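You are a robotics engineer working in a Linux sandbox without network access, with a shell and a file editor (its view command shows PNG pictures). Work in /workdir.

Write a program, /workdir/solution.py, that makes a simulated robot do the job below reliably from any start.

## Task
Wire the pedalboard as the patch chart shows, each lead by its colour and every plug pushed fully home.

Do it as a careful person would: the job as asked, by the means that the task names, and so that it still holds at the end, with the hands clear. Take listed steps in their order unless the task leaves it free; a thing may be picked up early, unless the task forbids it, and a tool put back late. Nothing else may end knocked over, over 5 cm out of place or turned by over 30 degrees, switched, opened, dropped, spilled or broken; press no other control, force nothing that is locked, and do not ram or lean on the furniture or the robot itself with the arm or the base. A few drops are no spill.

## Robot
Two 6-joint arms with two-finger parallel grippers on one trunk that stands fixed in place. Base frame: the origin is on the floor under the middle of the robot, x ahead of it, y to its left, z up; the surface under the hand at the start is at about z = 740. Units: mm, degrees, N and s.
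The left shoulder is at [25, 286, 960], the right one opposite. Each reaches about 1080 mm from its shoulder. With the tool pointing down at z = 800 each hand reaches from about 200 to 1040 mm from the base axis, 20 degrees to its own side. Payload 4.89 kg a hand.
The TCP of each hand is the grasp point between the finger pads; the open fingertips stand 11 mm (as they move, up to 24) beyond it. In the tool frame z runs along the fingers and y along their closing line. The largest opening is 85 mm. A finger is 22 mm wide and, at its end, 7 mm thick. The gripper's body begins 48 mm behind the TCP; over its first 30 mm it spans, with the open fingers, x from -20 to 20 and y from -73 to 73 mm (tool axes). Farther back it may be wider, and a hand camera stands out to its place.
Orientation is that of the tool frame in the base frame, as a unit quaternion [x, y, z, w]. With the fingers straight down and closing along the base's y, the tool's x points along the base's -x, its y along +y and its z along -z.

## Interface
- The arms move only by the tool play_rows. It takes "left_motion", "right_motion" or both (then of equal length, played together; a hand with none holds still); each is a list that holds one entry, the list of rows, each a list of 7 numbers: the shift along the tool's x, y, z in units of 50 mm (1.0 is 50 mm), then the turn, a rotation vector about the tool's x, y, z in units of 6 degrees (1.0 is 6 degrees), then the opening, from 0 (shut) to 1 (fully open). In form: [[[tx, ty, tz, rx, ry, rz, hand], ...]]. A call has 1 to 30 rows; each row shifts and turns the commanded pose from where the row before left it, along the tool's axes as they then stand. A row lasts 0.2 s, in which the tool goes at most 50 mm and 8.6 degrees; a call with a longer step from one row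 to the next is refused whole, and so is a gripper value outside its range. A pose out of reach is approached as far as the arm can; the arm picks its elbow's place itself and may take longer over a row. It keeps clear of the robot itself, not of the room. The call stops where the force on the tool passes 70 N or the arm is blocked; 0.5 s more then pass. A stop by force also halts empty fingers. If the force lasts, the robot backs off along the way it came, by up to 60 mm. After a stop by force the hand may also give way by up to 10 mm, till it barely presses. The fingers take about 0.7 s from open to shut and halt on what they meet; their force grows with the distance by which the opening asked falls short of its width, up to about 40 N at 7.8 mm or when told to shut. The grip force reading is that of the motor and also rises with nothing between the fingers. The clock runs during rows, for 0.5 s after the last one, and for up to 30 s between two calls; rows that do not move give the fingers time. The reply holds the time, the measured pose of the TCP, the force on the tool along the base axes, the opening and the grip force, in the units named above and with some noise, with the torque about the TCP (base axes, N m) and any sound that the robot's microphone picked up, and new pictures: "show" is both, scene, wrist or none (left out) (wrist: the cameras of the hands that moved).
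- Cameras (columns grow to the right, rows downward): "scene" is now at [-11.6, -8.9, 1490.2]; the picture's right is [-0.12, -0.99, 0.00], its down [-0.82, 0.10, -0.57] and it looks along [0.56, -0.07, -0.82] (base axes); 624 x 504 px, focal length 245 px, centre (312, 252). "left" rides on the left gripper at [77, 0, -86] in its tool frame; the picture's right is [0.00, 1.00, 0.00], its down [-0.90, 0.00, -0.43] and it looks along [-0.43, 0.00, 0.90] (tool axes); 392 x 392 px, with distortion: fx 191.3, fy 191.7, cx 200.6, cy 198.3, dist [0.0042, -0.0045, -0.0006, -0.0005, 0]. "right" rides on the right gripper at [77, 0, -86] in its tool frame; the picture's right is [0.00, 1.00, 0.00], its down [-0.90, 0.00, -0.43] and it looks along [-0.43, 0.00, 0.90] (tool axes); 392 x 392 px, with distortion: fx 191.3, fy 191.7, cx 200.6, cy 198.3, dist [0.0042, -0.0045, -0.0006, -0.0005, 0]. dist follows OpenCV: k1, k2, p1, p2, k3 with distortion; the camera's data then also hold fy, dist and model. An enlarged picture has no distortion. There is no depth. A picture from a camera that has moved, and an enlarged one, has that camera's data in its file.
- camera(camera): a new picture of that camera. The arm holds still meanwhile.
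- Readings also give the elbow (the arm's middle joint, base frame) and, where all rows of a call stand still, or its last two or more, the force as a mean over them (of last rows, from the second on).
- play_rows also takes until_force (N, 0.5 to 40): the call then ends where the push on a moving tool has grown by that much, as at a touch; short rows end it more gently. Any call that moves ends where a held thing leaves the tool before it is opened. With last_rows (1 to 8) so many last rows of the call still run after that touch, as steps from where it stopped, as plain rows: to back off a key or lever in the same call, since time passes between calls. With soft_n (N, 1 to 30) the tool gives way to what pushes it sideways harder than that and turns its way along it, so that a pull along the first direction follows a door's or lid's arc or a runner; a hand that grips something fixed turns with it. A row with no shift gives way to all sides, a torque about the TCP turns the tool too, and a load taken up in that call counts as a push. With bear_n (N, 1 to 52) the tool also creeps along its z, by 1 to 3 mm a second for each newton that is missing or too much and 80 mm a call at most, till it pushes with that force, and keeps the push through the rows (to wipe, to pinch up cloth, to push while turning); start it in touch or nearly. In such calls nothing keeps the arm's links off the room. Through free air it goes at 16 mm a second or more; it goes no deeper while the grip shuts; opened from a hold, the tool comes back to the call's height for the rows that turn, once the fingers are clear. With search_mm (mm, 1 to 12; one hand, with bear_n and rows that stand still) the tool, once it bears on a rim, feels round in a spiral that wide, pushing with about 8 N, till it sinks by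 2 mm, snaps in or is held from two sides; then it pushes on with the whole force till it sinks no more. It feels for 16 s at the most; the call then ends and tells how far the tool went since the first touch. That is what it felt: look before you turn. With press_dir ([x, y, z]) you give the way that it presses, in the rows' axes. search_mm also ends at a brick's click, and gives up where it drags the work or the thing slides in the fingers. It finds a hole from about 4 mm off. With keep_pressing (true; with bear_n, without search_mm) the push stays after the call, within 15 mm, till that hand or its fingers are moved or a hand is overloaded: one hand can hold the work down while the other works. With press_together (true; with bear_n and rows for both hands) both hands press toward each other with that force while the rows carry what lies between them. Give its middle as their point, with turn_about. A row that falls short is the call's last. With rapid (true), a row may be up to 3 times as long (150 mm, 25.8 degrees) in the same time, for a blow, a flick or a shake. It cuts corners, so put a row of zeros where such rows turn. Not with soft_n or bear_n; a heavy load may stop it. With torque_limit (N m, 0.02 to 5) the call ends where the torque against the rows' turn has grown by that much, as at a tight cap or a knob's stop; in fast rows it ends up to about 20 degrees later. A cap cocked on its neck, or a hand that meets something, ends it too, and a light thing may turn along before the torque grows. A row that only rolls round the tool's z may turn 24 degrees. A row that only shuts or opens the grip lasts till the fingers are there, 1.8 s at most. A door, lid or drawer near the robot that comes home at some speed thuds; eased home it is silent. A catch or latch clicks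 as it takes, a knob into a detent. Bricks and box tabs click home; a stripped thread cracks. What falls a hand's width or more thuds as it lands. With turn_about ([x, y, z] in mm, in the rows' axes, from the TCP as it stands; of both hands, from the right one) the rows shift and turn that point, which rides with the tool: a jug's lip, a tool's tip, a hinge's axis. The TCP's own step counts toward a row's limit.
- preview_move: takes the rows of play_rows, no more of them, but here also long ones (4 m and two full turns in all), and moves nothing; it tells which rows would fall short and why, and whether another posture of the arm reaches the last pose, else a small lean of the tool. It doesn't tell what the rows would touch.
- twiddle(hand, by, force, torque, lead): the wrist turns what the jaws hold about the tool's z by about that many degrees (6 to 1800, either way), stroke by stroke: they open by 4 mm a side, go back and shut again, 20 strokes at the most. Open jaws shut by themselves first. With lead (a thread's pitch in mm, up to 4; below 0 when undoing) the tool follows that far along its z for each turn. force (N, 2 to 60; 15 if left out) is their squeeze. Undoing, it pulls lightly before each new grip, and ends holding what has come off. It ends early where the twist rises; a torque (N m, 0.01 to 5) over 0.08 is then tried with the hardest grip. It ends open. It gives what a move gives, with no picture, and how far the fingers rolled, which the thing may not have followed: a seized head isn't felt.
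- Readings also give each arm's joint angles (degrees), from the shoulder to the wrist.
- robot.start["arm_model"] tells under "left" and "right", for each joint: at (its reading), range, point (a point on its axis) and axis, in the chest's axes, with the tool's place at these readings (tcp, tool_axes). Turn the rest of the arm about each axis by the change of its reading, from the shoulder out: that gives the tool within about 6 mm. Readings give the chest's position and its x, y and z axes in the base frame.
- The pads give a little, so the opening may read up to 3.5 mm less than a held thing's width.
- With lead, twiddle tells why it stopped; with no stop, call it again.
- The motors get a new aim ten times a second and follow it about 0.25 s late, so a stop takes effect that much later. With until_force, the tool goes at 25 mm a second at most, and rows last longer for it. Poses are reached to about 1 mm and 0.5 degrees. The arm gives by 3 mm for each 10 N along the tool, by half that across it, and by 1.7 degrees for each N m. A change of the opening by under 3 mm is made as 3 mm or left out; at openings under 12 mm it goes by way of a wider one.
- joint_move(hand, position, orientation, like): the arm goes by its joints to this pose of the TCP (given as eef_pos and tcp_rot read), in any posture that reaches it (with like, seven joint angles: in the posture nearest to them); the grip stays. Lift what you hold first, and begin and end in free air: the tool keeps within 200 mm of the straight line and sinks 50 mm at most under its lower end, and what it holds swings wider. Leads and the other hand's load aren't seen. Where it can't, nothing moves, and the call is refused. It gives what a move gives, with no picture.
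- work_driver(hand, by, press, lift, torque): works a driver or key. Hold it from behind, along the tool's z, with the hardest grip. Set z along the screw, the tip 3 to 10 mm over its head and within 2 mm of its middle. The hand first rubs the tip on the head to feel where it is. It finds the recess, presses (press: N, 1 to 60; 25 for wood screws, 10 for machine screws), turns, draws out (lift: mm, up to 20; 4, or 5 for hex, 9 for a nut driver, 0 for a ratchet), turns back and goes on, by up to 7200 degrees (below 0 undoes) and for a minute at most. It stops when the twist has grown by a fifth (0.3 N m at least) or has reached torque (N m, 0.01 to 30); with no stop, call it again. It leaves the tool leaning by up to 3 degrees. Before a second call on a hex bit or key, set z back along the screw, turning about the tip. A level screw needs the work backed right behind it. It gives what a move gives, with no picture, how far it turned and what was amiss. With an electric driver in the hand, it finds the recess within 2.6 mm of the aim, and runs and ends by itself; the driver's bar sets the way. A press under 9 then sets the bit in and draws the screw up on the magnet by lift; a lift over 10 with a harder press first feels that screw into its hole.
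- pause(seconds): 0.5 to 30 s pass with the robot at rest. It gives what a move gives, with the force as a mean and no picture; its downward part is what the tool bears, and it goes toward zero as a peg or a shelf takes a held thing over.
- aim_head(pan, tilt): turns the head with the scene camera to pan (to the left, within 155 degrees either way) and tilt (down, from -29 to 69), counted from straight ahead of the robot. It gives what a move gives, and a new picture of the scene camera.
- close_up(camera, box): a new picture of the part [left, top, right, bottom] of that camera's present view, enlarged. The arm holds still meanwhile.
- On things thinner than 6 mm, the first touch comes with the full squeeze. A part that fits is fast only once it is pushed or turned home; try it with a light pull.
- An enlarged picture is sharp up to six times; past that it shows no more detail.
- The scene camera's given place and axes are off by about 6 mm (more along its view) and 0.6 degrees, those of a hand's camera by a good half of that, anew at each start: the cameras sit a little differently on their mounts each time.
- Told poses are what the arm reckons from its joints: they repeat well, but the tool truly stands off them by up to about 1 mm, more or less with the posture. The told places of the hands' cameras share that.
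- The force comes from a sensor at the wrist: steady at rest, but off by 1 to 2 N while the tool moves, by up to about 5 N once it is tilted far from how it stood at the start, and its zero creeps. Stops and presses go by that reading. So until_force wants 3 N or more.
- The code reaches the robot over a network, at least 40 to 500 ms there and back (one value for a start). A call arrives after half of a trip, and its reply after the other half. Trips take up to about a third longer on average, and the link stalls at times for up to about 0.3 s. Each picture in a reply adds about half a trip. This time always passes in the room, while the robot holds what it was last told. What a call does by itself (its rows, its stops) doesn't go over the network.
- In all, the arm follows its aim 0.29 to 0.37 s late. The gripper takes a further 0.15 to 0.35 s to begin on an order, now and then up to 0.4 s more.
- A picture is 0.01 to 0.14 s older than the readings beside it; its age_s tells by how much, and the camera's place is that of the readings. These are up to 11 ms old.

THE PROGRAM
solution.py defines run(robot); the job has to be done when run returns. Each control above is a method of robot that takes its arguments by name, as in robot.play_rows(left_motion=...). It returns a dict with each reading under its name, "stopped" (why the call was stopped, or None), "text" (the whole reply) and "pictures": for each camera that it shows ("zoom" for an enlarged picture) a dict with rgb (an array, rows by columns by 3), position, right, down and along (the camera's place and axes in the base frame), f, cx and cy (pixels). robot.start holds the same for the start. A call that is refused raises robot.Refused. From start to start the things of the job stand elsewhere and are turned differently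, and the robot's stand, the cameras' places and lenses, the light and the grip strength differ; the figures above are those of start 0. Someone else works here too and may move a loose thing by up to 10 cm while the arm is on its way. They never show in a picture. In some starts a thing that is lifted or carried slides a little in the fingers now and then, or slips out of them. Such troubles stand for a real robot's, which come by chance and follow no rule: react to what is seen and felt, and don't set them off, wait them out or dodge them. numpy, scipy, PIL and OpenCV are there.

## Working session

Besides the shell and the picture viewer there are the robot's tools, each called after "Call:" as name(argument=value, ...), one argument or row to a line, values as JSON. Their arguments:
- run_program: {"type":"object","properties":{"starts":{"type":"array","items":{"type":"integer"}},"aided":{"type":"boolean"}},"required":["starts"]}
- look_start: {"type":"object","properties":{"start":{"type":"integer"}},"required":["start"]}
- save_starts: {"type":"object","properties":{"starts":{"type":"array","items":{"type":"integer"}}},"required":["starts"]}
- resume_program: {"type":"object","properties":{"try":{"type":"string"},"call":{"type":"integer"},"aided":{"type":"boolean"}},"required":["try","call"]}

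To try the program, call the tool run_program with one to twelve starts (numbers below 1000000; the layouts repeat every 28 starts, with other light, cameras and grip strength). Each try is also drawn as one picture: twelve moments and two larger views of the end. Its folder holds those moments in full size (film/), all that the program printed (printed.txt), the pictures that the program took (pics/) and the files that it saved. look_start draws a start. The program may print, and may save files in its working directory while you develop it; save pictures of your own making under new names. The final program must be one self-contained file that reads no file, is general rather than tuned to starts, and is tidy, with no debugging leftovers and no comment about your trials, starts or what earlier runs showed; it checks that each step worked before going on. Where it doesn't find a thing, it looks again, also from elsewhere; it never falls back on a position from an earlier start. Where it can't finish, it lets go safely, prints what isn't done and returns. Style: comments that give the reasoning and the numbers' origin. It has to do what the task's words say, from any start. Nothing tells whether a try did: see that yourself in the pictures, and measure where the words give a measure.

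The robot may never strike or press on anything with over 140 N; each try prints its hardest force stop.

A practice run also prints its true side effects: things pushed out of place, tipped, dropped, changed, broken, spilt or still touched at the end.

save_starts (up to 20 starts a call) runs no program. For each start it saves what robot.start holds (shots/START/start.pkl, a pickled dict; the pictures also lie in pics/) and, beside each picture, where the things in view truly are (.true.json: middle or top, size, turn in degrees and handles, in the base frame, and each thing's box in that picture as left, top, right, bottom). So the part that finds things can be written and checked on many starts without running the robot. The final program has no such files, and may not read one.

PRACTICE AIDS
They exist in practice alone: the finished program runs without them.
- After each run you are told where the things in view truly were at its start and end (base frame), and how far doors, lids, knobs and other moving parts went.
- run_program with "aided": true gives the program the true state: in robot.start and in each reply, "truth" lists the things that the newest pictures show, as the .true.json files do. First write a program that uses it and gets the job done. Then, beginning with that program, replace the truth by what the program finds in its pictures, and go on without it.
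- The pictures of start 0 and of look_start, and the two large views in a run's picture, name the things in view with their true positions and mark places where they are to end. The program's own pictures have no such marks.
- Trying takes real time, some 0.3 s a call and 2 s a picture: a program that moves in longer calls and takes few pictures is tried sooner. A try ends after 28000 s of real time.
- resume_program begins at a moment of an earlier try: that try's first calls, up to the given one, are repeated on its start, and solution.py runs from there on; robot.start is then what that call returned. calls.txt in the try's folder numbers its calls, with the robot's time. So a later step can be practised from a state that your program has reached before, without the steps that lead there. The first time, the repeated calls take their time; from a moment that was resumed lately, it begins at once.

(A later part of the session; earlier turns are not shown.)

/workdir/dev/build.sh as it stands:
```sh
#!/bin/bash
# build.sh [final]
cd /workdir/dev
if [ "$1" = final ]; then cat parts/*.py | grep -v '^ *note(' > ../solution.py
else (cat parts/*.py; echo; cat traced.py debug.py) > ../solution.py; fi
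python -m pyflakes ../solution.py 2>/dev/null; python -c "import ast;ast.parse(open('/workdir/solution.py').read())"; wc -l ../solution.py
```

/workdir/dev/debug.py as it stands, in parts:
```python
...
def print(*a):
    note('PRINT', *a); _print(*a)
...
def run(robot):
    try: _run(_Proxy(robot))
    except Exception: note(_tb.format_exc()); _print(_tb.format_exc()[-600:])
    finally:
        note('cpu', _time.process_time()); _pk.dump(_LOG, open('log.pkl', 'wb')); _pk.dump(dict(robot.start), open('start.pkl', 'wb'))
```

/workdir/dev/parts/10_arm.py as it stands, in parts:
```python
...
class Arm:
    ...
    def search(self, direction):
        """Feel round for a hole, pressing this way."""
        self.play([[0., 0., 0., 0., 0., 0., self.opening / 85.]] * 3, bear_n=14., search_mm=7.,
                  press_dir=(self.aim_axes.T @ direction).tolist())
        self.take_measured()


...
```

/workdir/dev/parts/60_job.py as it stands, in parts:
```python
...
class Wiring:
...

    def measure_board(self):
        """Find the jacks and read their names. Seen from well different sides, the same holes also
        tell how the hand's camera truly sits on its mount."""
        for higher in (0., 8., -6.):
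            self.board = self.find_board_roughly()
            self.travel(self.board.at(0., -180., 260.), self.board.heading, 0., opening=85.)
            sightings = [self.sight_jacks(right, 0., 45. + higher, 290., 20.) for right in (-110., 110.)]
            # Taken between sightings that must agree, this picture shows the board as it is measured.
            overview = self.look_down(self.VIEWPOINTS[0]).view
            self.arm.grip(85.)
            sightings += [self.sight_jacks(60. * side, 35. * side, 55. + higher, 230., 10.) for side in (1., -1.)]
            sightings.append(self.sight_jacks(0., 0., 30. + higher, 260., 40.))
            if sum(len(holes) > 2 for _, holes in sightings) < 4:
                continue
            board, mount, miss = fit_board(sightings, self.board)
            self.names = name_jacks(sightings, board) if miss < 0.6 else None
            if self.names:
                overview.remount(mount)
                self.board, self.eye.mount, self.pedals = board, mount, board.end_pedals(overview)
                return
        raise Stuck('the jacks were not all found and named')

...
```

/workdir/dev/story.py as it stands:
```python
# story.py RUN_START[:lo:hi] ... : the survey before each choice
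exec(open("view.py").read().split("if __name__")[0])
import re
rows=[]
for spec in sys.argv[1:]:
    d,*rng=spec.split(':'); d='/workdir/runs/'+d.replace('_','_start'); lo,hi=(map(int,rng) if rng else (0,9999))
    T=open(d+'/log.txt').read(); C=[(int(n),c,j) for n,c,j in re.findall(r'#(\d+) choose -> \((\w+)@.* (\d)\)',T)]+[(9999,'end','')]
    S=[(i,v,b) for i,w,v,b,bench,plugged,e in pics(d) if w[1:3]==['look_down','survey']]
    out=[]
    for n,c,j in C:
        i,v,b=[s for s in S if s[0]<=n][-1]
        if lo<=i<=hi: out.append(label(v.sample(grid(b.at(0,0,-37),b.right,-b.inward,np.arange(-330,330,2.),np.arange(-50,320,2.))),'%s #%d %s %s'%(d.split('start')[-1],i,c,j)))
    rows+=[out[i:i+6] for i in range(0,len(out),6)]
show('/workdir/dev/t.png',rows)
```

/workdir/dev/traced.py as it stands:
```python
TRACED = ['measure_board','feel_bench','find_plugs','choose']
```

```bash
cd /workdir/dev && python res.py 015 | cut -c1-250; awk '{n=substr($2,2)+0} n>=10 && n<=34' runs/015_start18/log.txt | cut -c1-150; python story.py 015_18; ./build.sh
```

```text
== 015_start18
#4 red@[-75. -92.]/7/1.11 6 | L5 r5.0 E cov h[-1.2,0.1,0.4] <snag> <give way -5.1 2.3> h[-0.2,-0.6,0.2] j(-0.9,-0.1) p33S d28.9 F15.8
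#26 red@[-163. -138.]/77/1.15 2 | L0 r5.0 E h[-1.1,0.4,0.2] h[0.4,-0.7,0.2] j(-1.0,0.5) p33S d28.7 F15.2
#46 blue@[-204. -113.]/-10/1.11 4 | L2 r5.0 h[-1.6,-0.1,0.2] h[0.2,-0.2,0.6] j(-0.5,0.7) p33S d29.3 F12.8
#65 blue@[-234.  -98.]/63/1.06 9 | L15 r5.0 h[-3.1,-0.,,0.3] h[0.7,-0.7,0.2] j(-0.4,0.6) p33S d28.9 F16.4
#84 white@[244. -88.]/23/0.95 5 | L5 r5.0 h[-2.9,-0.5,0.2] h[0.1,0.1,0.3] j(-0.6,0.4) p13! d1.6 F-0.2 <search 17.2> p33S d29.0 F17.7
#103 white@[226. -88.]/-57/1.15 0 | L0 r5.0 h[-1.4,-0.2,0.2] h[-1.1,0.1,0.3] j(-0.8,1.1) p33S d28.7 F16.8
#128 check -0.4 (-0.1 0.2 -0.0 0.0 0.0 -0.1 -0.0 0.1 0.0 -0.0) <All leads are plugged as the chart shows, and seen fully home.> <cpu 5.3>  t= 591.9
 297.3 #10     go:131<take:1159<plug_in:1303 [-74.2 -96.1 -17.5] F [-0.2 -0.2  0.2] gap 24.0
 298.9 #11     grip:150<take:1163<plug_in:1303 [-74.3 -95.9 -17.4] F [-0.2 -0.6 -0.2] gap 14.0
 298.9 #12 in hand [-1.2  0.1  0.4]
 308.0 #13     go:131<carry:1197<plug_in:1308 [ -1.1 -99.7  60.5] F [-5.2  1.2 -2.7] gap 14.0 stopped in row 6 (right hand): the force on the tool cha
 308.0 #13 snag
 308.0 #13 give way -5.1 2.3
 309.6 #14     go:131<shift:145<give_way:890 [-16.9 -93.6  62. ] F [ 0.4 -0.9 -0.4] gap 14.0
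 320.4 #15     go:131<feel:865<carry:1204 [ 78.5 -71.3  65.6] F [-0.2 -0.4 -0.1] gap 14.0
 323.1 #16     go:131<feel:865<line_up:1219 [ 77.2 -58.3  20.8] F [ 0.2 -0.8  0.4] gap 14.0
 323.1 #17 in hand [-0.2 -0.6  0.2]
 323.1 #17 dip -0.5
 323.1 #17 jack 6 seen -0.9 -0.1
 324.5 #18     go:131<feel:865<line_up:1245 [ 75.3 -50.2  19.7] F [ 0.2 -0.6 -0.5] gap 14.0
 328.5 #19     go:131<shift:145<push:1255 [ 75.1 -32.5  19.8] F [-2.2 -3.9 -0.6] gap 14.0
 328.5 #19 push 13.0 True snapped False depth 12.4 force 3.9
 329.5 #20     go:131<shift:145<push:1258 [ 75.1 -32.5  19.6] F [-2.3  0.6 -1. ] gap 14.0
 333.1 #21     go:131<shift:145<push:1255 [ 74.8 -15.9  19.9] F [ -2.9 -15.8   2.1] gap 14.0 heard: snap
 333.1 #21 push 33.5 True snapped True depth 28.9 force 15.8
 334.4 #22     go:131<shift:145<push:1258 [ 74.7 -16.   19.6] F [-0.8  1.3 -1.9] gap 14.0
 335.8 #23     grip:150<release:1289<push_home:1285 [ 75.7 -16.6  20.6] F [-0.4 -0.5 -0.4] gap 25.5
 339.8 #24     go:131<shift:145<rise:905 [ 75.5 -22.3 100.8] F [ 0.1 -0.8  0. ] gap 25.5
 341.6 #25     go:131<travel:872<look_down:974 [  -0.8 -101.8  250.6] F [ 0.1 -0.4 -0.1] gap 25.5
 341.6 #26 moved [0. 0.] 0.0 False
 341.6 #26 find_plugs -> (red@[-163. -138.]/77/1.15 blue@[-204. -113.]/-10/1.08 blue@[-250. -104.]/-8/1.07 white@[288. -71.]/24/0.96 white@[245. -88.]
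 341.6 #26 choose -> (red@[-163. -138.]/77/1.15 2)
 345.3 #27     go:131<travel:872<hover:1129 [-161.7 -138.7  131.6] F [ 0.1 -0.6  0.4] gap 25.5
 345.3 #28 closer red@[-163. -138.]/77/1.15 red@[-164. -138.]/77/1.22 gone False
 345.3 #28 grasp Grasp(red@[-164. -138.]/77/1.22 lean 0 room 5.0 open 24.0 aside 0.0 entry [-5. -3.  0.]) covered False
 347.0 #29     go:131<travel:872<take:1155 [-163.6 -144.5   66.7] F [-0. -1.  0.] gap 0.0
 350.8 #30     go:131<feel:865<take:1156 [-162.3 -138.8   -1.3] F [-0.1 -0.7  0.3] gap 0.0
 352.4 #31     grip:150<take:1157<plug_in:1303 [-162.4 -138.7   -1.3] F [-0.1 -0.8  0.3] gap 24.0
 355.0 #32     go:131<take:1159<plug_in:1303 [-162.3 -138.5  -18.7] F [ 0.1 -0.8  0.3] gap 24.0
 356.6 #33     grip:150<take:1163<plug_in:1303 [-162.4 -138.5  -18.8] F [ 0.3 -0.7  0.3] gap 13.5
 356.6 #34 in hand [-1.1  0.4  0.2]
1507 ../solution.pyTraceback (most recent call last):
  File "/workdir/dev/story.py", line 11, in <module>
    i,v,b=[s for s in S if s[0]<=n][-1]
          ~~~~~~~~~~~~~~~~~~~~~~~~~^^^^
IndexError: list index out of range
```

View /workdir/dev/t.png

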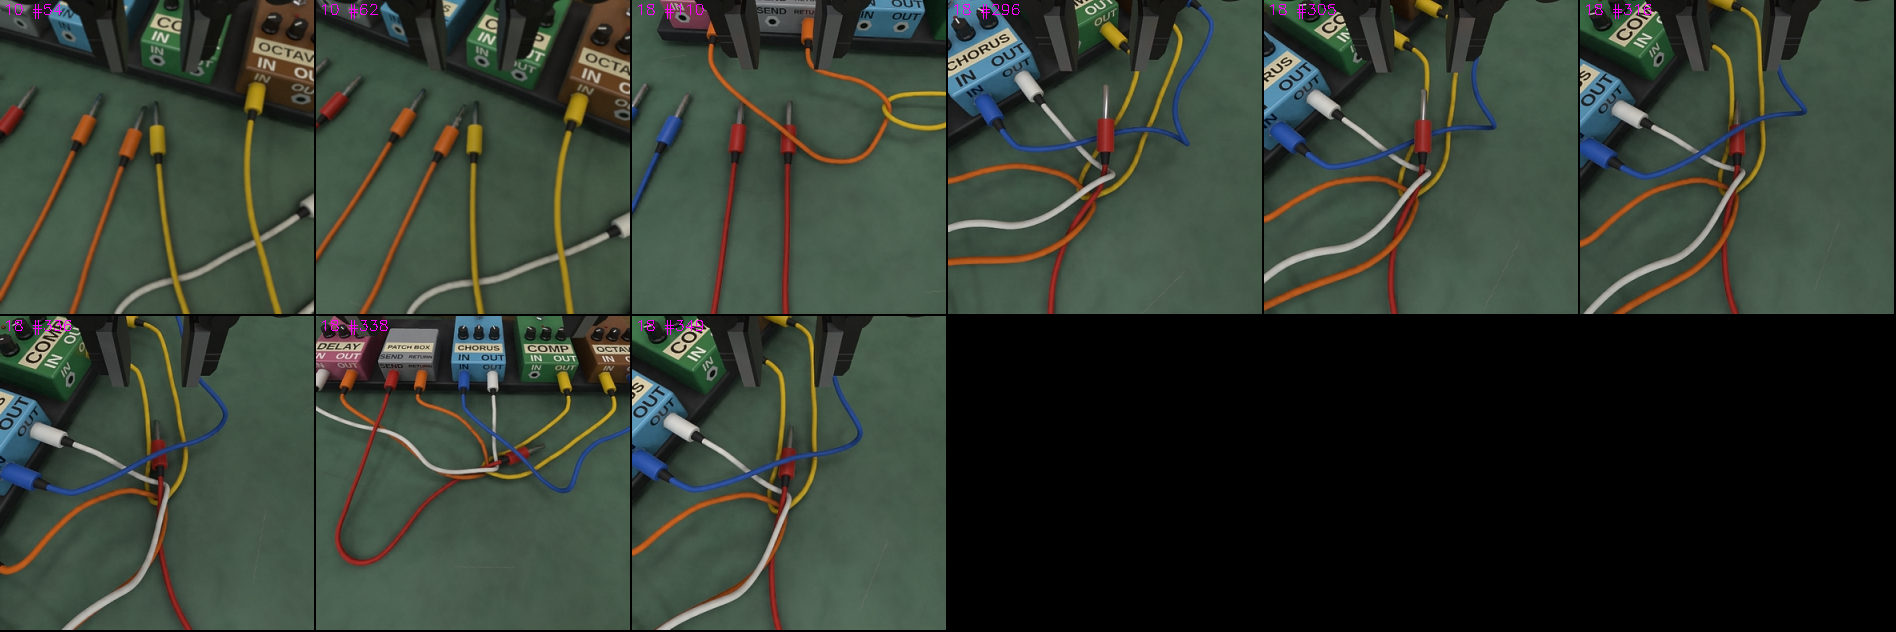

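Call:
run_program(
  starts=[4,5,11,13,14,17,19,20,21,23,24,25],
  aided=true,
)

```text
start 4: the program ran to its end; ended at 605 s after 290 calls; force stops 0; side effects: none; picture: runs/016_start4/film.png
truly, at the start (base frame, mm): red patch lead middle [582.0, -85.0, 743.0]; red patch plug middle [632.0, 25.0, 747.0], turned -36.0 degrees; red patch plug middle [671.0, -3.0, 747.0], turned -36.0 degrees; yellow patch lead middle [752.0, -179.0, 743.0]; yellow patch plug middle [813.0, -74.0, 747.0], turned -42.0 degrees; yellow patch plug middle [849.0, -106.0, 747.0], turned -42.0 degrees; blue patch lead middle [543.0, -2.0, 743.0]; blue patch plug middle [586.0, 111.0, 747.0], turned -32.0 degrees; blue patch plug middle [627.0, 86.0, 747.0], turned -32.0 degrees; white patch lead middle [817.0, -296.0, 743.0]; white patch plug middle [848.0, -178.0, 747.0], turned -26.0 degrees; white patch plug middle [891.0, -200.0, 747.0], turned -26.0 degrees; orange patch lead middle [684.0, -128.0, 743.0]; orange patch plug middle [749.0, -25.0, 747.0], turned -44.0 degrees; orange patch plug middle [783.0, -58.0, 747.0], turned -44.0 degrees; pedalboard middle [844.0, 82.0, 780.0], turned -46.0 degrees
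truly, at the end (base frame, mm): red patch lead middle [704.0, -9.0, 764.0]; red patch plug middle [723.0, 125.0, 784.0], turned -47.0 degrees; red patch plug middle [854.0, -13.0, 784.0], turned -47.0 degrees; yellow patch lead middle [817.0, -143.0, 763.0]; yellow patch plug middle [880.0, -41.0, 784.0], turned -46.0 degrees; yellow patch plug middle [920.0, -81.0, 784.0], turned -46.0 degrees; blue patch lead middle [804.0, -87.0, 776.0]; blue patch plug middle [946.0, -109.0, 784.0], turned -47.0 degrees; blue patch plug middle [789.0, 56.0, 784.0], turned -46.0 degrees; white patch lead middle [672.0, 48.0, 781.0]; white patch plug middle [814.0, 28.0, 784.0], turned -47.0 degrees; white patch plug middle [658.0, 194.0, 784.0], turned -46.0 degrees; orange patch lead middle [663.0, 37.0, 765.0]; orange patch plug middle [683.0, 165.0, 784.0], turned -46.0 degrees; orange patch plug middle [750.0, 98.0, 784.0], turned -46.0 degrees; pedalboard middle [856.0, 95.0, 780.0], turned -46.0 degrees
All leads are plugged as the chart shows, and seen fully home.

start 5: the program ran to its end; ended at 574 s after 272 calls; force stops 0; side effects: none; picture: runs/016_start5/film.png
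truly, at the start (base frame, mm): red patch lead middle [543.0, -48.0, 743.0]; red patch plug middle [602.0, 59.0, 747.0], turned -40.0 degrees; red patch plug middle [639.0, 28.0, 747.0], turned -40.0 degrees; yellow patch lead middle [653.0, -222.0, 743.0]; yellow patch plug middle [702.0, -111.0, 747.0], turned -35.0 degrees; yellow patch plug middle [741.0, -139.0, 747.0], turned -35.0 degrees; blue patch lead middle [399.0, 94.0, 743.0]; blue patch plug middle [506.0, 151.0, 747.0], turned -73.0 degrees; blue patch plug middle [520.0, 105.0, 747.0], turned -73.0 degrees; white patch lead middle [728.0, -315.0, 743.0]; white patch plug middle [751.0, -195.0, 747.0], turned -22.0 degrees; white patch plug middle [795.0, -214.0, 747.0], turned -22.0 degrees; orange patch lead middle [597.0, -154.0, 743.0]; orange patch plug middle [643.0, -42.0, 747.0], turned -34.0 degrees; orange patch plug middle [683.0, -69.0, 747.0], turned -34.0 degrees; patch chart middle [938.0, 212.0, 963.0], turned -46.0 degrees
truly, at the end (base frame, mm): red patch lead middle [650.0, -22.0, 768.0]; red patch plug middle [672.0, 104.0, 784.0], turned -46.0 degrees; red patch plug middle [803.0, -33.0, 784.0], turned -47.0 degrees; yellow patch lead middle [747.0, -105.0, 781.0]; yellow patch plug middle [829.0, -60.0, 784.0], turned -47.0 degrees; yellow patch plug middle [869.0, -101.0, 784.0], turned -47.0 degrees; blue patch lead middle [742.0, -105.0, 784.0]; blue patch plug middle [895.0, -129.0, 784.0], turned -47.0 degrees; blue patch plug middle [737.0, 35.0, 784.0], turned -46.0 degrees; white patch lead middle [634.0, 13.0, 779.0]; white patch plug middle [763.0, 7.0, 784.0], turned -46.0 degrees; white patch plug middle [606.0, 172.0, 784.0], turned -45.0 degrees; orange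 patch lead middle [603.0, 18.0, 764.0]; orange patch plug middle [632.0, 145.0, 784.0], turned -46.0 degrees; orange patch plug middle [698.0, 77.0, 784.0], turned -46.0 degrees; pedalboard middle [805.0, 74.0, 780.0], turned -46.0 degrees
Setback: the fingers shut to 2.7 mm.
All leads are plugged as the chart shows, and seen fully home.

start 11: the program ran to its end; ended at 529 s after 255 calls; force stops 0; side effects: none; picture: runs/016_start11/film.png
truly, at the start (base frame, mm): red patch lead middle [557.0, -135.0, 743.0]; red patch plug middle [630.0, -37.0, 747.0], turned -48.0 degrees; red patch plug middle [662.0, -73.0, 747.0], turned -48.0 degrees; yellow patch lead middle [720.0, -313.0, 745.0]; yellow patch plug middle [767.0, -202.0, 747.0], turned -37.0 degrees; yellow patch plug middle [808.0, -228.0, 747.0], turned -35.0 degrees; blue patch lead middle [416.0, -89.0, 743.0]; blue patch plug middle [522.0, -30.0, 747.0], turned -72.0 degrees; blue patch plug middle [537.0, -76.0, 747.0], turned -72.0 degrees; white patch lead middle [743.0, -323.0, 745.0]; white patch plug middle [848.0, -263.0, 747.0], turned -70.0 degrees; white patch plug middle [862.0, -302.0, 747.0], turned -71.0 degrees; orange patch lead middle [658.0, -242.0, 743.0]; orange patch plug middle [703.0, -130.0, 747.0], turned -33.0 degrees; orange patch plug middle [743.0, -156.0, 747.0], turned -33.0 degrees; pedalboard middle [815.0, -28.0, 780.0], turned -47.0 degrees
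truly, at the end (base frame, mm): red patch lead middle [660.0, -125.0, 765.0]; red patch plug middle [682.0, 4.0, 784.0], turned -47.0 degrees; red patch plug middle [812.0, -135.0, 784.0], turned -48.0 degrees; yellow patch lead middle [771.0, -262.0, 763.0]; yellow patch plug middle [838.0, -163.0, 784.0], turned -47.0 degrees; yellow patch plug middle [877.0, -205.0, 784.0], turned -47.0 degrees; blue patch lead middle [764.0, -205.0, 777.0]; blue patch plug middle [902.0, -233.0, 784.0], turned -47.0 degrees; blue patch plug middle [747.0, -65.0, 784.0], turned -47.0 degrees; white patch lead middle [631.0, -71.0, 778.0]; white patch plug middle [773.0, -93.0, 784.0], turned -47.0 degrees; white patch plug middle [618.0, 74.0, 784.0], turned -47.0 degrees; orange patch lead middle [618.0, -83.0, 764.0]; orange patch plug middle [644.0, 46.0, 784.0], turned -47.0 degrees; orange patch plug middle [708.0, -24.0, 784.0], turned -47.0 degrees; pedalboard middle [815.0, -28.0, 780.0], turned -47.0 degrees
All leads are plugged as the chart shows, and seen fully home.

start 13: the program ran to its end; ended at 555 s after 228 calls; force stops 0; side effects: none; picture: runs/016_start13/film.png
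truly, at the start (base frame, mm): red patch lead middle [579.0, -81.0, 743.0]; red patch plug middle [659.0, 10.0, 747.0], turned -53.0 degrees; red patch plug middle [688.0, -28.0, 747.0], turned -53.0 degrees; yellow patch lead middle [704.0, -242.0, 743.0]; yellow patch plug middle [782.0, -149.0, 747.0], turned -52.0 degrees; yellow patch plug middle [812.0, -187.0, 747.0], turned -52.0 degrees; blue patch lead middle [492.0, -1.0, 743.0]; blue patch plug middle [565.0, 96.0, 747.0], turned -48.0 degrees; blue patch plug middle [597.0, 60.0, 747.0], turned -48.0 degrees; white patch lead middle [752.0, -320.0, 743.0]; white patch plug middle [843.0, -238.0, 747.0], turned -59.0 degrees; white patch plug middle [867.0, -280.0, 747.0], turned -59.0 degrees; orange patch lead middle [643.0, -132.0, 743.0]; orange patch plug middle [732.0, -49.0, 747.0], turned -59.0 degrees; orange patch plug middle [757.0, -90.0, 747.0], turned -59.0 degrees; pedalboard middle [828.0, 36.0, 780.0], turned -44.0 degrees
truly, at the end (base frame, mm): red patch lead middle [678.0, -68.0, 765.0]; red patch plug middle [694.0, 62.0, 784.0], turned -45.0 degrees; red patch plug middle [830.0, -70.0, 784.0], turned -45.0 degrees; yellow patch lead middle [797.0, -200.0, 763.0]; yellow patch plug middle [858.0, -97.0, 784.0], turned -44.0 degrees; yellow patch plug middle [898.0, -137.0, 784.0], turned -44.0 degrees; blue patch lead middle [782.0, -146.0, 776.0]; blue patch plug middle [925.0, -163.0, 784.0], turned -45.0 degrees; blue patch plug middle [762.0, -4.0, 784.0], turned -44.0 degrees; white patch lead middle [648.0, -12.0, 778.0]; white patch plug middle [790.0, -31.0, 784.0], turned -45.0 degrees; white patch plug middle [626.0, 129.0, 784.0], turned -44.0 degrees; orange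 patch lead middle [634.0, -28.0, 764.0]; orange patch plug middle [654.0, 102.0, 784.0], turned -44.0 degrees; orange patch plug middle [722.0, 36.0, 784.0], turned -44.0 degrees; pedalboard middle [828.0, 36.0, 780.0], turned -44.0 degrees
All leads are plugged as the chart shows, and seen fully home.

start 14: the program ran to its end; ended at 598 s after 270 calls; force stops 0; side effects: none; picture: runs/016_start14/film.png
truly, at the start (base frame, mm): red patch lead middle [505.0, -7.0, 743.0]; red patch plug middle [594.0, 75.0, 747.0], turned -59.0 degrees; red patch plug middle [619.0, 34.0, 747.0], turned -59.0 degrees; yellow patch lead middle [686.0, -168.0, 743.0]; yellow patch plug middle [752.0, -66.0, 747.0], turned -45.0 degrees; yellow patch plug middle [786.0, -100.0, 747.0], turned -45.0 degrees; blue patch lead middle [427.0, 57.0, 743.0]; blue patch plug middle [499.0, 155.0, 747.0], turned -48.0 degrees; blue patch plug middle [531.0, 119.0, 747.0], turned -48.0 degrees; white patch lead middle [734.0, -229.0, 743.0]; white patch plug middle [803.0, -130.0, 747.0], turned -46.0 degrees; white patch plug middle [836.0, -164.0, 747.0], turned -46.0 degrees; orange patch lead middle [560.0, -114.0, 743.0]; orange patch plug middle [632.0, -16.0, 747.0], turned -47.0 degrees; orange patch plug middle [664.0, -51.0, 747.0], turned -47.0 degrees; pedalboard middle [801.0, 65.0, 780.0], turned -44.0 degrees
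truly, at the end (base frame, mm): red patch lead middle [661.0, -47.0, 763.0]; red patch plug middle [670.0, 94.0, 784.0], turned -44.0 degrees; red patch plug middle [805.0, -39.0, 784.0], turned -45.0 degrees; yellow patch lead middle [758.0, -84.0, 782.0]; yellow patch plug middle [832.0, -66.0, 784.0], turned -45.0 degrees; yellow patch plug middle [872.0, -106.0, 784.0], turned -45.0 degrees; blue patch lead middle [755.0, -115.0, 776.0]; blue patch plug middle [899.0, -132.0, 784.0], turned -45.0 degrees; blue patch plug middle [737.0, 28.0, 784.0], turned -44.0 degrees; white patch lead middle [657.0, 16.0, 776.0]; white patch plug middle [764.0, 1.0, 784.0], turned -45.0 degrees; white patch plug middle [602.0, 161.0, 784.0], turned -44.0 degrees; orange patch lead middle [584.0, 17.0, 762.0]; orange patch plug middle [629.0, 135.0, 784.0], turned -45.0 degrees; orange patch plug middle [697.0, 68.0, 784.0], turned -45.0 degrees; pedalboard middle [803.0, 68.0, 780.0], turned -45.0 degrees
All leads are plugged as the chart shows, and seen fully home.

start 17: the program ran to its end; ended at 545 s after 226 calls; force stops 0; side effects: none; picture: runs/016_start17/film.png
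truly, at the start (base frame, mm): red patch lead middle [564.0, -107.0, 743.0]; red patch plug middle [610.0, 5.0, 747.0], turned -33.0 degrees; red patch plug middle [650.0, -21.0, 747.0], turned -33.0 degrees; yellow patch lead middle [740.0, -243.0, 743.0]; yellow patch plug middle [775.0, -126.0, 747.0], turned -28.0 degrees; yellow patch plug middle [817.0, -149.0, 747.0], turned -28.0 degrees; blue patch lead middle [479.0, -70.0, 743.0]; blue patch plug middle [505.0, 48.0, 747.0], turned -24.0 degrees; blue patch plug middle [549.0, 28.0, 747.0], turned -24.0 degrees; white patch lead middle [775.0, -341.0, 743.0]; white patch plug middle [825.0, -230.0, 747.0], turned -35.0 degrees; white patch plug middle [864.0, -258.0, 747.0], turned -35.0 degrees; orange patch lead middle [630.0, -157.0, 743.0]; orange patch plug middle [702.0, -59.0, 747.0], turned -48.0 degrees; orange patch plug middle [734.0, -95.0, 747.0], turned -48.0 degrees; pedalboard middle [804.0, 59.0, 780.0], turned -42.0 degrees
truly, at the end (base frame, mm): red patch lead middle [668.0, -61.0, 761.0]; red patch plug middle [670.0, 81.0, 784.0], turned -42.0 degrees; red patch plug middle [810.0, -47.0, 784.0], turned -43.0 degrees; yellow patch lead middle [782.0, -179.0, 763.0]; yellow patch plug middle [838.0, -73.0, 784.0], turned -43.0 degrees; yellow patch plug middle [880.0, -111.0, 784.0], turned -43.0 degrees; blue patch lead middle [765.0, -124.0, 776.0]; blue patch plug middle [908.0, -137.0, 784.0], turned -43.0 degrees; blue patch plug middle [740.0, 17.0, 784.0], turned -42.0 degrees; white patch lead middle [623.0, -1.0, 780.0]; white patch plug middle [768.0, -8.0, 784.0], turned -43.0 degrees; white patch plug middle [600.0, 146.0, 784.0], turned -43.0 degrees; orange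 patch lead middle [587.0, 1.0, 763.0]; orange patch plug middle [628.0, 120.0, 784.0], turned -43.0 degrees; orange patch plug middle [698.0, 56.0, 784.0], turned -43.0 degrees; pedalboard middle [805.0, 60.0, 780.0], turned -43.0 degrees
All leads are plugged as the chart shows, and seen fully home.

start 19: the program ran to its end; ended at 523 s after 227 calls; force stops 0; side effects: none; picture: runs/016_start19/film.png
truly, at the start (base frame, mm): red patch lead middle [568.0, -36.0, 743.0]; red patch plug middle [630.0, 69.0, 747.0], turned -42.0 degrees; red patch plug middle [666.0, 37.0, 747.0], turned -42.0 degrees; yellow patch lead middle [703.0, -156.0, 743.0]; yellow patch plug middle [753.0, -46.0, 747.0], turned -36.0 degrees; yellow patch plug middle [792.0, -74.0, 747.0], turned -36.0 degrees; blue patch lead middle [461.0, 58.0, 743.0]; blue patch plug middle [515.0, 166.0, 747.0], turned -38.0 degrees; blue patch plug middle [553.0, 137.0, 747.0], turned -38.0 degrees; white patch lead middle [784.0, -241.0, 743.0]; white patch plug middle [863.0, -148.0, 747.0], turned -52.0 degrees; white patch plug middle [892.0, -186.0, 747.0], turned -52.0 degrees; orange patch lead middle [640.0, -67.0, 743.0]; orange patch plug middle [707.0, 34.0, 747.0], turned -45.0 degrees; orange patch plug middle [741.0, 0.0, 747.0], turned -45.0 degrees; pointer knob middle [883.0, -402.0, 748.0], turned -15.0 degrees
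truly, at the end (base frame, mm): red patch lead middle [658.0, 33.0, 765.0]; red patch plug middle [682.0, 162.0, 784.0], turned -48.0 degrees; red patch plug middle [810.0, 21.0, 784.0], turned -48.0 degrees; yellow patch lead middle [768.0, -106.0, 763.0]; yellow patch plug middle [836.0, -7.0, 784.0], turned -48.0 degrees; yellow patch plug middle [874.0, -50.0, 784.0], turned -48.0 degrees; blue patch lead middle [758.0, -53.0, 774.0]; blue patch plug middle [899.0, -78.0, 784.0], turned -48.0 degrees; blue patch plug middle [746.0, 91.0, 784.0], turned -48.0 degrees; white patch lead middle [630.0, 88.0, 778.0]; white patch plug middle [772.0, 63.0, 784.0], turned -48.0 degrees; white patch plug middle [619.0, 232.0, 784.0], turned -48.0 degrees; orange patch lead middle [617.0, 75.0, 764.0]; orange patch plug middle [644.0, 204.0, 784.0], turned -47.0 degrees; orange patch plug middle [708.0, 133.0, 784.0], turned -48.0 degrees; pedalboard middle [815.0, 127.0, 780.0], turned -48.0 degrees
All leads are plugged as the chart shows, and seen fully home.

start 20: the program ran to its end; ended at 639 s after 315 calls; force stops 0; side effects: none; picture: runs/016_start20/film.png
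truly, at the start (base frame, mm): red patch lead middle [482.0, -129.0, 743.0]; red patch plug middle [528.0, -17.0, 747.0], turned -32.0 degrees; red patch plug middle [568.0, -42.0, 747.0], turned -32.0 degrees; yellow patch lead middle [625.0, -232.0, 743.0]; yellow patch plug middle [692.0, -132.0, 747.0], turned -44.0 degrees; yellow patch plug middle [727.0, -165.0, 747.0], turned -44.0 degrees; blue patch lead middle [460.0, -27.0, 743.0]; blue patch plug middle [484.0, 92.0, 747.0], turned -23.0 degrees; blue patch plug middle [528.0, 74.0, 747.0], turned -23.0 degrees; white patch lead middle [640.0, -308.0, 743.0]; white patch plug middle [728.0, -224.0, 747.0], turned -59.0 degrees; white patch plug middle [753.0, -265.0, 747.0], turned -59.0 degrees; orange patch lead middle [542.0, -172.0, 743.0]; orange patch plug middle [616.0, -75.0, 747.0], turned -50.0 degrees; orange patch plug middle [646.0, -112.0, 747.0], turned -50.0 degrees; patch chart middle [845.0, 229.0, 963.0], turned -44.0 degrees
truly, at the end (base frame, mm): red patch lead middle [596.0, -64.0, 763.0]; red patch plug middle [609.0, 72.0, 784.0], turned -44.0 degrees; red patch plug middle [745.0, -60.0, 784.0], turned -44.0 degrees; yellow patch lead middle [712.0, -190.0, 763.0]; yellow patch plug middle [773.0, -87.0, 784.0], turned -44.0 degrees; yellow patch plug middle [813.0, -127.0, 784.0], turned -44.0 degrees; blue patch lead middle [697.0, -137.0, 776.0]; blue patch plug middle [840.0, -153.0, 784.0], turned -45.0 degrees; blue patch plug middle [677.0, 6.0, 784.0], turned -44.0 degrees; white patch lead middle [562.0, -5.0, 782.0]; white patch plug middle [704.0, -21.0, 784.0], turned -44.0 degrees; white patch plug middle [541.0, 138.0, 784.0], turned -44.0 degrees; orange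 patch lead middle [555.0, -19.0, 764.0]; orange patch plug middle [568.0, 111.0, 784.0], turned -44.0 degrees; orange patch plug middle [636.0, 45.0, 784.0], turned -44.0 degrees; pedalboard middle [743.0, 46.0, 780.0], turned -44.0 degrees
Setback: the fingers missed the cable.
All leads are plugged as the chart shows, and seen fully home.

start 21: the program ran to its end; ended at 508 s after 229 calls; force stops 0; side effects: none; picture: runs/016_start21/film.png
truly, at the start (base frame, mm): red patch lead middle [517.0, -137.0, 744.0]; red patch plug middle [568.0, -25.0, 747.0], turned -37.0 degrees; red patch plug middle [605.0, -55.0, 747.0], turned -36.0 degrees; yellow patch lead middle [682.0, -294.0, 745.0]; yellow patch plug middle [703.0, -174.0, 747.0], turned -23.0 degrees; yellow patch plug middle [747.0, -191.0, 747.0], turned -22.0 degrees; blue patch lead middle [429.0, -43.0, 743.0]; blue patch plug middle [497.0, 57.0, 747.0], turned -46.0 degrees; blue patch plug middle [531.0, 22.0, 747.0], turned -46.0 degrees; white patch lead middle [710.0, -301.0, 746.0]; white patch plug middle [803.0, -222.0, 747.0], turned -59.0 degrees; white patch plug middle [824.0, -262.0, 747.0], turned -62.0 degrees; orange patch lead middle [564.0, -175.0, 745.0]; orange patch plug middle [641.0, -84.0, 747.0], turned -48.0 degrees; orange patch plug middle [672.0, -116.0, 747.0], turned -53.0 degrees; pedalboard middle [789.0, 0.0, 780.0], turned -44.0 degrees
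truly, at the end (base frame, mm): red patch lead middle [660.0, -100.0, 769.0]; red patch plug middle [656.0, 27.0, 784.0], turned 136.0 degrees; red patch plug middle [792.0, -106.0, 784.0], turned 135.0 degrees; yellow patch lead middle [737.0, -177.0, 780.0]; yellow patch plug middle [819.0, -132.0, 784.0], turned -45.0 degrees; yellow patch plug middle [860.0, -172.0, 784.0], turned -45.0 degrees; blue patch lead middle [732.0, -181.0, 782.0]; blue patch plug middle [887.0, -199.0, 784.0], turned -44.0 degrees; blue patch plug middle [724.0, -40.0, 784.0], turned -44.0 degrees; white patch lead middle [620.0, -65.0, 779.0]; white patch plug middle [751.0, -66.0, 784.0], turned -44.0 degrees; white patch plug middle [588.0, 93.0, 784.0], turned -44.0 degrees; orange patch lead middle [593.0, -63.0, 763.0]; orange patch plug middle [615.0, 67.0, 784.0], turned -44.0 degrees; orange patch plug middle [683.0, 0.0, 784.0], turned -44.0 degrees; pedalboard middle [790.0, 1.0, 780.0], turned -44.0 degrees
All leads are plugged as the chart shows, and seen fully home.

start 23: the program ran to its end; ended at 590 s after 241 calls; force stops 0; side effects: none; picture: runs/016_start23/film.png
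truly, at the start (base frame, mm): red patch lead middle [527.0, -100.0, 743.0]; red patch plug middle [590.0, 4.0, 747.0], turned -43.0 degrees; red patch plug middle [626.0, -29.0, 747.0], turned -43.0 degrees; yellow patch lead middle [625.0, -219.0, 743.0]; yellow patch plug middle [724.0, -150.0, 747.0], turned -67.0 degrees; yellow patch plug middle [743.0, -194.0, 747.0], turned -67.0 degrees; blue patch lead middle [444.0, -47.0, 743.0]; blue patch plug middle [480.0, 69.0, 747.0], turned -29.0 degrees; blue patch plug middle [522.0, 46.0, 747.0], turned -29.0 degrees; white patch lead middle [726.0, -318.0, 743.0]; white patch plug middle [795.0, -218.0, 747.0], turned -46.0 degrees; white patch plug middle [828.0, -252.0, 747.0], turned -46.0 degrees; orange patch lead middle [575.0, -154.0, 743.0]; orange patch plug middle [654.0, -62.0, 747.0], turned -52.0 degrees; orange patch plug middle [684.0, -100.0, 747.0], turned -52.0 degrees; patch chart middle [924.0, 155.0, 963.0], turned -44.0 degrees
truly, at the end (base frame, mm): red patch lead middle [643.0, -100.0, 765.0]; red patch plug middle [655.0, 30.0, 784.0], turned -44.0 degrees; red patch plug middle [792.0, -102.0, 784.0], turned -45.0 degrees; yellow patch lead middle [739.0, -176.0, 781.0]; yellow patch plug middle [819.0, -128.0, 784.0], turned -45.0 degrees; yellow patch plug middle [860.0, -168.0, 784.0], turned -45.0 degrees; blue patch lead middle [733.0, -177.0, 784.0]; blue patch plug middle [887.0, -194.0, 784.0], turned -45.0 degrees; blue patch plug middle [724.0, -36.0, 784.0], turned -44.0 degrees; white patch lead middle [622.0, -62.0, 782.0]; white patch plug middle [751.0, -62.0, 784.0], turned -44.0 degrees; white patch plug middle [588.0, 96.0, 784.0], turned -44.0 degrees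; orange patch lead middle [611.0, -63.0, 769.0]; orange patch plug middle [615.0, 70.0, 784.0], turned -44.0 degrees; orange patch plug middle [683.0, 4.0, 784.0], turned -44.0 degrees; pedalboard middle [790.0, 5.0, 780.0], turned -44.0 degrees
All leads are plugged as the chart shows, and seen fully home.

start 24: the program ran to its end; ended at 528 s after 238 calls; force stops 0; side effects: none; picture: runs/016_start24/film.png
truly, at the start (base frame, mm): red patch lead middle [497.0, -42.0, 743.0]; red patch plug middle [570.0, 56.0, 747.0], turned -48.0 degrees; red patch plug middle [602.0, 21.0, 747.0], turned -48.0 degrees; yellow patch lead middle [622.0, -190.0, 743.0]; yellow patch plug middle [703.0, -100.0, 747.0], turned -54.0 degrees; yellow patch plug middle [732.0, -139.0, 747.0], turned -54.0 degrees; blue patch lead middle [409.0, 80.0, 743.0]; blue patch plug middle [510.0, 148.0, 747.0], turned -68.0 degrees; blue patch plug middle [528.0, 103.0, 747.0], turned -68.0 degrees; white patch lead middle [758.0, -264.0, 743.0]; white patch plug middle [836.0, -171.0, 747.0], turned -51.0 degrees; white patch plug middle [866.0, -208.0, 747.0], turned -51.0 degrees; orange patch lead middle [597.0, -101.0, 743.0]; orange patch plug middle [674.0, -7.0, 747.0], turned -51.0 degrees; orange patch plug middle [704.0, -44.0, 747.0], turned -51.0 degrees; pedalboard middle [764.0, 85.0, 780.0], turned -46.0 degrees
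truly, at the end (base frame, mm): red patch lead middle [613.0, -14.0, 765.0]; red patch plug middle [632.0, 116.0, 784.0], turned -46.0 degrees; red patch plug middle [764.0, -21.0, 784.0], turned -46.0 degrees; yellow patch lead middle [726.0, -149.0, 763.0]; yellow patch plug middle [791.0, -48.0, 784.0], turned -46.0 degrees; yellow patch plug middle [830.0, -89.0, 784.0], turned -46.0 degrees; blue patch lead middle [715.0, -95.0, 776.0]; blue patch plug middle [857.0, -116.0, 784.0], turned -46.0 degrees; blue patch plug middle [698.0, 48.0, 784.0], turned -46.0 degrees; white patch lead middle [583.0, 40.0, 778.0]; white patch plug middle [725.0, 20.0, 784.0], turned -46.0 degrees; white patch plug middle [566.0, 184.0, 784.0], turned -45.0 degrees; orange patch lead middle [571.0, 27.0, 764.0]; orange patch plug middle [593.0, 157.0, 784.0], turned -45.0 degrees; orange patch plug middle [659.0, 88.0, 784.0], turned -46.0 degrees; pedalboard middle [765.0, 86.0, 780.0], turned -46.0 degrees
All leads are plugged as the chart shows, and seen fully home.

start 25: the program ran to its end; ended at 585 s after 255 calls; force stops 0; side effects: none; picture: runs/016_start25/film.png
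truly, at the start (base frame, mm): red patch lead middle [560.0, -83.0, 745.0]; red patch plug middle [610.0, 22.0, 748.0], turned 160.0 degrees; red patch plug middle [651.0, -8.0, 747.0], turned 125.0 degrees; yellow patch lead middle [738.0, -179.0, 743.0]; yellow patch plug middle [814.0, -84.0, 747.0], turned -50.0 degrees; yellow patch plug middle [845.0, -120.0, 747.0], turned -50.0 degrees; blue patch lead middle [487.0, 79.0, 743.0]; blue patch plug middle [572.0, 165.0, 747.0], turned -56.0 degrees; blue patch plug middle [599.0, 125.0, 747.0], turned -56.0 degrees; white patch lead middle [822.0, -252.0, 743.0]; white patch plug middle [918.0, -177.0, 747.0], turned -63.0 degrees; white patch plug middle [939.0, -220.0, 747.0], turned -63.0 degrees; orange patch lead middle [674.0, -104.0, 743.0]; orange patch plug middle [759.0, -16.0, 747.0], turned -52.0 degrees; orange patch plug middle [784.0, -56.0, 747.0], turned -58.0 degrees
truly, at the end (base frame, mm): red patch lead middle [719.0, -2.0, 767.0]; red patch plug middle [720.0, 129.0, 784.0], turned 133.0 degrees; red patch plug middle [849.0, -10.0, 784.0], turned 132.0 degrees; yellow patch lead middle [809.0, -138.0, 763.0]; yellow patch plug middle [875.0, -38.0, 784.0], turned -47.0 degrees; yellow patch plug middle [913.0, -80.0, 784.0], turned -47.0 degrees; blue patch lead middle [798.0, -83.0, 776.0]; blue patch plug middle [939.0, -108.0, 784.0], turned -48.0 degrees; blue patch plug middle [785.0, 59.0, 784.0], turned -47.0 degrees; white patch lead middle [668.0, 52.0, 776.0]; white patch plug middle [810.0, 32.0, 784.0], turned -47.0 degrees; white patch plug middle [654.0, 197.0, 784.0], turned -46.0 degrees; orange patch lead middle [626.0, 60.0, 762.0]; orange patch plug middle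 [681.0, 171.0, 784.0], turned -47.0 degrees; orange patch plug middle [746.0, 101.0, 784.0], turned -47.0 degrees; pedalboard middle [852.0, 97.0, 780.0], turned -47.0 degrees
All leads are plugged as the chart shows, and seen fully home.
```

```bash
cd /workdir/dev && cat > odd.py <<'EOF'
# odd.py RUN : only the irregular steps
import subprocess,sys,re
for l in subprocess.run(['python','res.py']+sys.argv[1:],capture_output=True,text=True).stdout.split('\n'):
    if l.startswith('=='): print(l); continue
    if 'measure_board' in l and len(l)<30: continue
    if 'check' in l:
        v=[abs(float(x)) for x in re.search(r'\((.*?)\)',l)[1].split()]
        print(l[:150] if max(v)>.7 else '',end='\n' if max(v)>.7 else ''); continue
    l=re.sub(r'<search (\S+?)>',r'search\1',l)
    if re.search(r'<|mv|None|p38|nograsp|Trace|Error',l): print(re.sub(r' h\[[^\]]*\]','',re.sub(r'Grasp\(.*?>','>',l))[:260])
EOF
python odd.py 016
```

```text
== 016_start4
#110 orange@[  7. -83.]/1/0.98 1 | L0 r5.0 j(0.2,2.3) p13! d0.7 F-0.2 search17.0 p33 d30.3 F11.8 p38S d34.6 F16.1 mv[-1.5, 4.8, -1.0]
#135 orange@[ 74. -29.]/-53/0.77 3 <closer orange@[ 74. -29.]/-53/0.77 orange@[ 79. -29.]/-50/0.82 gone False> | nograsp <closer orange@[ 79. -29.]/-50/0.82 orange@[ 79. -29.]/-51/0.84 gone False> <drag orange@[ 79. -29.]/-51/0.84 49.0 >
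#175 blue@[-153.  -99.]/17/0.98 4 | L0 r5.0 E cov j(0.8,1.8) p13! d1.0 F1.4 search16.2 p33S d28.6 F21.5 <give way -0.4 -2.8>
#198 blue@[-196. -107.]/56/0.85 9 | L8 r5.0 j(0.8,2.7) p13! d5.5 F0.5 search16.9 p33 d29.8 F14.6 p38 d34.9 F13.4 mv[0.8, 4.8, 1.0] <press 9 [12.5  0.3  2.4]> p33S d31.1 F9.9
#251 white@[ 227. -120.]/-44/1.07 0 | L0 r5.0 j(1.1,1.4) p13! d1.2 F1.2 search18.1 p33 d29.1 F15.5 p38 d34.0 F17.2 mv[-0.9, 5.8, -1.3] <press 0 [ 6.9 -0.6  0.3]> p33S d29.2 F14.6
#290 check -1.3 (-0.5 0.7 0.0 -0.5 -0.0 0.9 0.3 0.7 -0.4 -0.4) <All leads are plugged as the chart shows, and seen fully home.> <cpu 14.6>  t= 604.1
== 016_start5
#125 orange@[ 45. -69.]/-47/0.82 3 | L0 r5.0 E cov <!! the fingers shut to 2.7 mm.>
#156 white@[ 160. -152.]/27/0.81 5 | L0 r5.0 E j(-0.6,0.6) p13! d8.3 F0.3 search16.9 p33! d18.8 F-2.7 p38S d30.4 F22.9
#178 white@[ 211. -109.]/-54/1.14 0 | L0 r5.0 j(-0.0,0.3) p13! d0.2 F0.3 search17.3 p33 d29.5 F16.5 p38 d34.5 F13.4 mv[-1.9, 5.3, -1.3] <press 0 [ 8.3 -1.1  0.1]> p33S d29.2 F14.8
#211 blue@[-221. -120.]/-24/1.02 4 | L0 r5.0 E j(-0.2,1.1) p13! d6.6 F-0.2 search16.7 p33! d18.1 F-1.9 p38S d29.7 F25.0
#232 blue@[-225.  -99.]/61/0.97 9 | L0 r5.0 E j(-0.2,1.4) p13! d1.4 F-0.1 search17.7 p33 d29.6 F14.0 p38 d34.8 F14.9 mv[1.6, 4.5, 1.1] <press 9 [11.4  0.7  4.6]> p33S d30.1 F10.8
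#272 check -0.4 (-0.1 -0.1 0.2 0.0 -0.1 0.9 0.1 0.1 -0.0 -0.2) <All leads are plugged as the chart shows, and seen fully home.> <cpu 14.0>  t= 572.9
== 016_start11
== 016_start13
== 016_start14
#190 white@[195. -56.]/-35/1.13 0 | nograsp <drag white@[194. -55.]/-33/1.19 39.0 >
== 016_start17
== 016_start19
#105 orange@[ -4. -75.]/0/0.95 1 | L0 r5.0 j(-0.4,0.9) p13! d4.3 F0.3 search16.7 p33 d30.1 F10.7 p38S d33.2 F17.0 mv[-1.1, 2.5, -0.6]
== 016_start20
#152 orange@[ 87. -43.]/-54/0.96 3 <closer orange@[ 87. -43.]/-54/0.96 orange@[ 90. -40.]/-53/0.77 gone False> | nograsp <closer orange@[ 87. -43.]/-54/0.96 orange@[ 90. -40.]/-52/0.75 gone False> <drag orange@[ 87. -43.]/-54/0.96 39.0 > <!! the fingers missed
#171 orange@[ 90. -30.]/-53/0.86 3 <closer orange@[ 90. -30.]/-53/0.86 orange@[ 96. -28.]/-59/0.80 gone False> | nograsp <closer orange@[ 90. -30.]/-53/0.86 orange@[ 96. -28.]/-59/0.82 gone False> <drag orange@[ 90. -30.]/-53/0.86 69.0 > <give way 2.1 4.3>
#270 white@[ 177. -143.]/-11/0.62 5 <closer white@[ 177. -143.]/-11/0.62 white@[ 176. -141.]/-14/0.69 gone False> | L0 r5.0 E cov j(0.2,-0.7) p33S d29.1 F15.4
== 016_start21
== 016_start23
#122 red@[-151.  -43.]/16/1.05 2 | L18 r5.0 E cov dip-2.5 j(-0.5,0.3) p33! d19.7 F-2.2 p38!S d29.6 F-1.5
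#201 blue@[-229. -110.]/66/0.97 9 | L0 r5.0 E j(0.3,0.9) p13! d0.4 F0.3 search16.8 p33 d28.6 F15.4 p38 d33.6 F14.6 mv[2.1, 5.0, 1.2] <press 9 [8.1 0.8 3.7]> p33S d29.2 F13.2
== 016_start24
#136 orange@[ 66. -36.]/-44/0.78 3 <closer orange@[ 66. -36.]/-44/0.78 orange@[ 66. -32.]/-42/0.84 gone False> | L25 r5.0 E cov j(-0.3,1.9) p33S d28.0 F13.5
== 016_start25
#69 orange@[  8. -65.]/-8/0.99 1 | L0 r5.0 E j(-1.0,2.2) p13! d4.9 F0.2 search17.3 p33 d28.9 F16.5 p38 d34.5 F14.8 mv[-2.9, 7.5, -1.7] <press 1 [6.6 0.2 0.2]> p33S d30.1 F11.0
#144 red@[ -54. -143.]/96/1.19 2 | L0 r5.0 E cov j(-0.2,1.7) p13! d5.6 F0.3 search16.8 p33 d28.7 F15.5 p38S d33.1 F18.3 mv[-0.9, 3.3, -0.7]
#229 white@[ 257. -104.]/-55/1.16 0 | L0 r5.0 j(-0.5,1.2) p13! d8.0 F0.1 search18.5 p33! d24.8 F-1.7 p38S d32.7 F18.8 mv[-0.9, 2.3, -0.7]
#255 check -1.3 (1.1 0.0 -0.1 0.3 -0.1 -0.1 -0.0 -0.0 0.8 0.4) <All leads are plugged as the chart shows, and seen fully home.> <cpu 11.8>  t= 583.1
```

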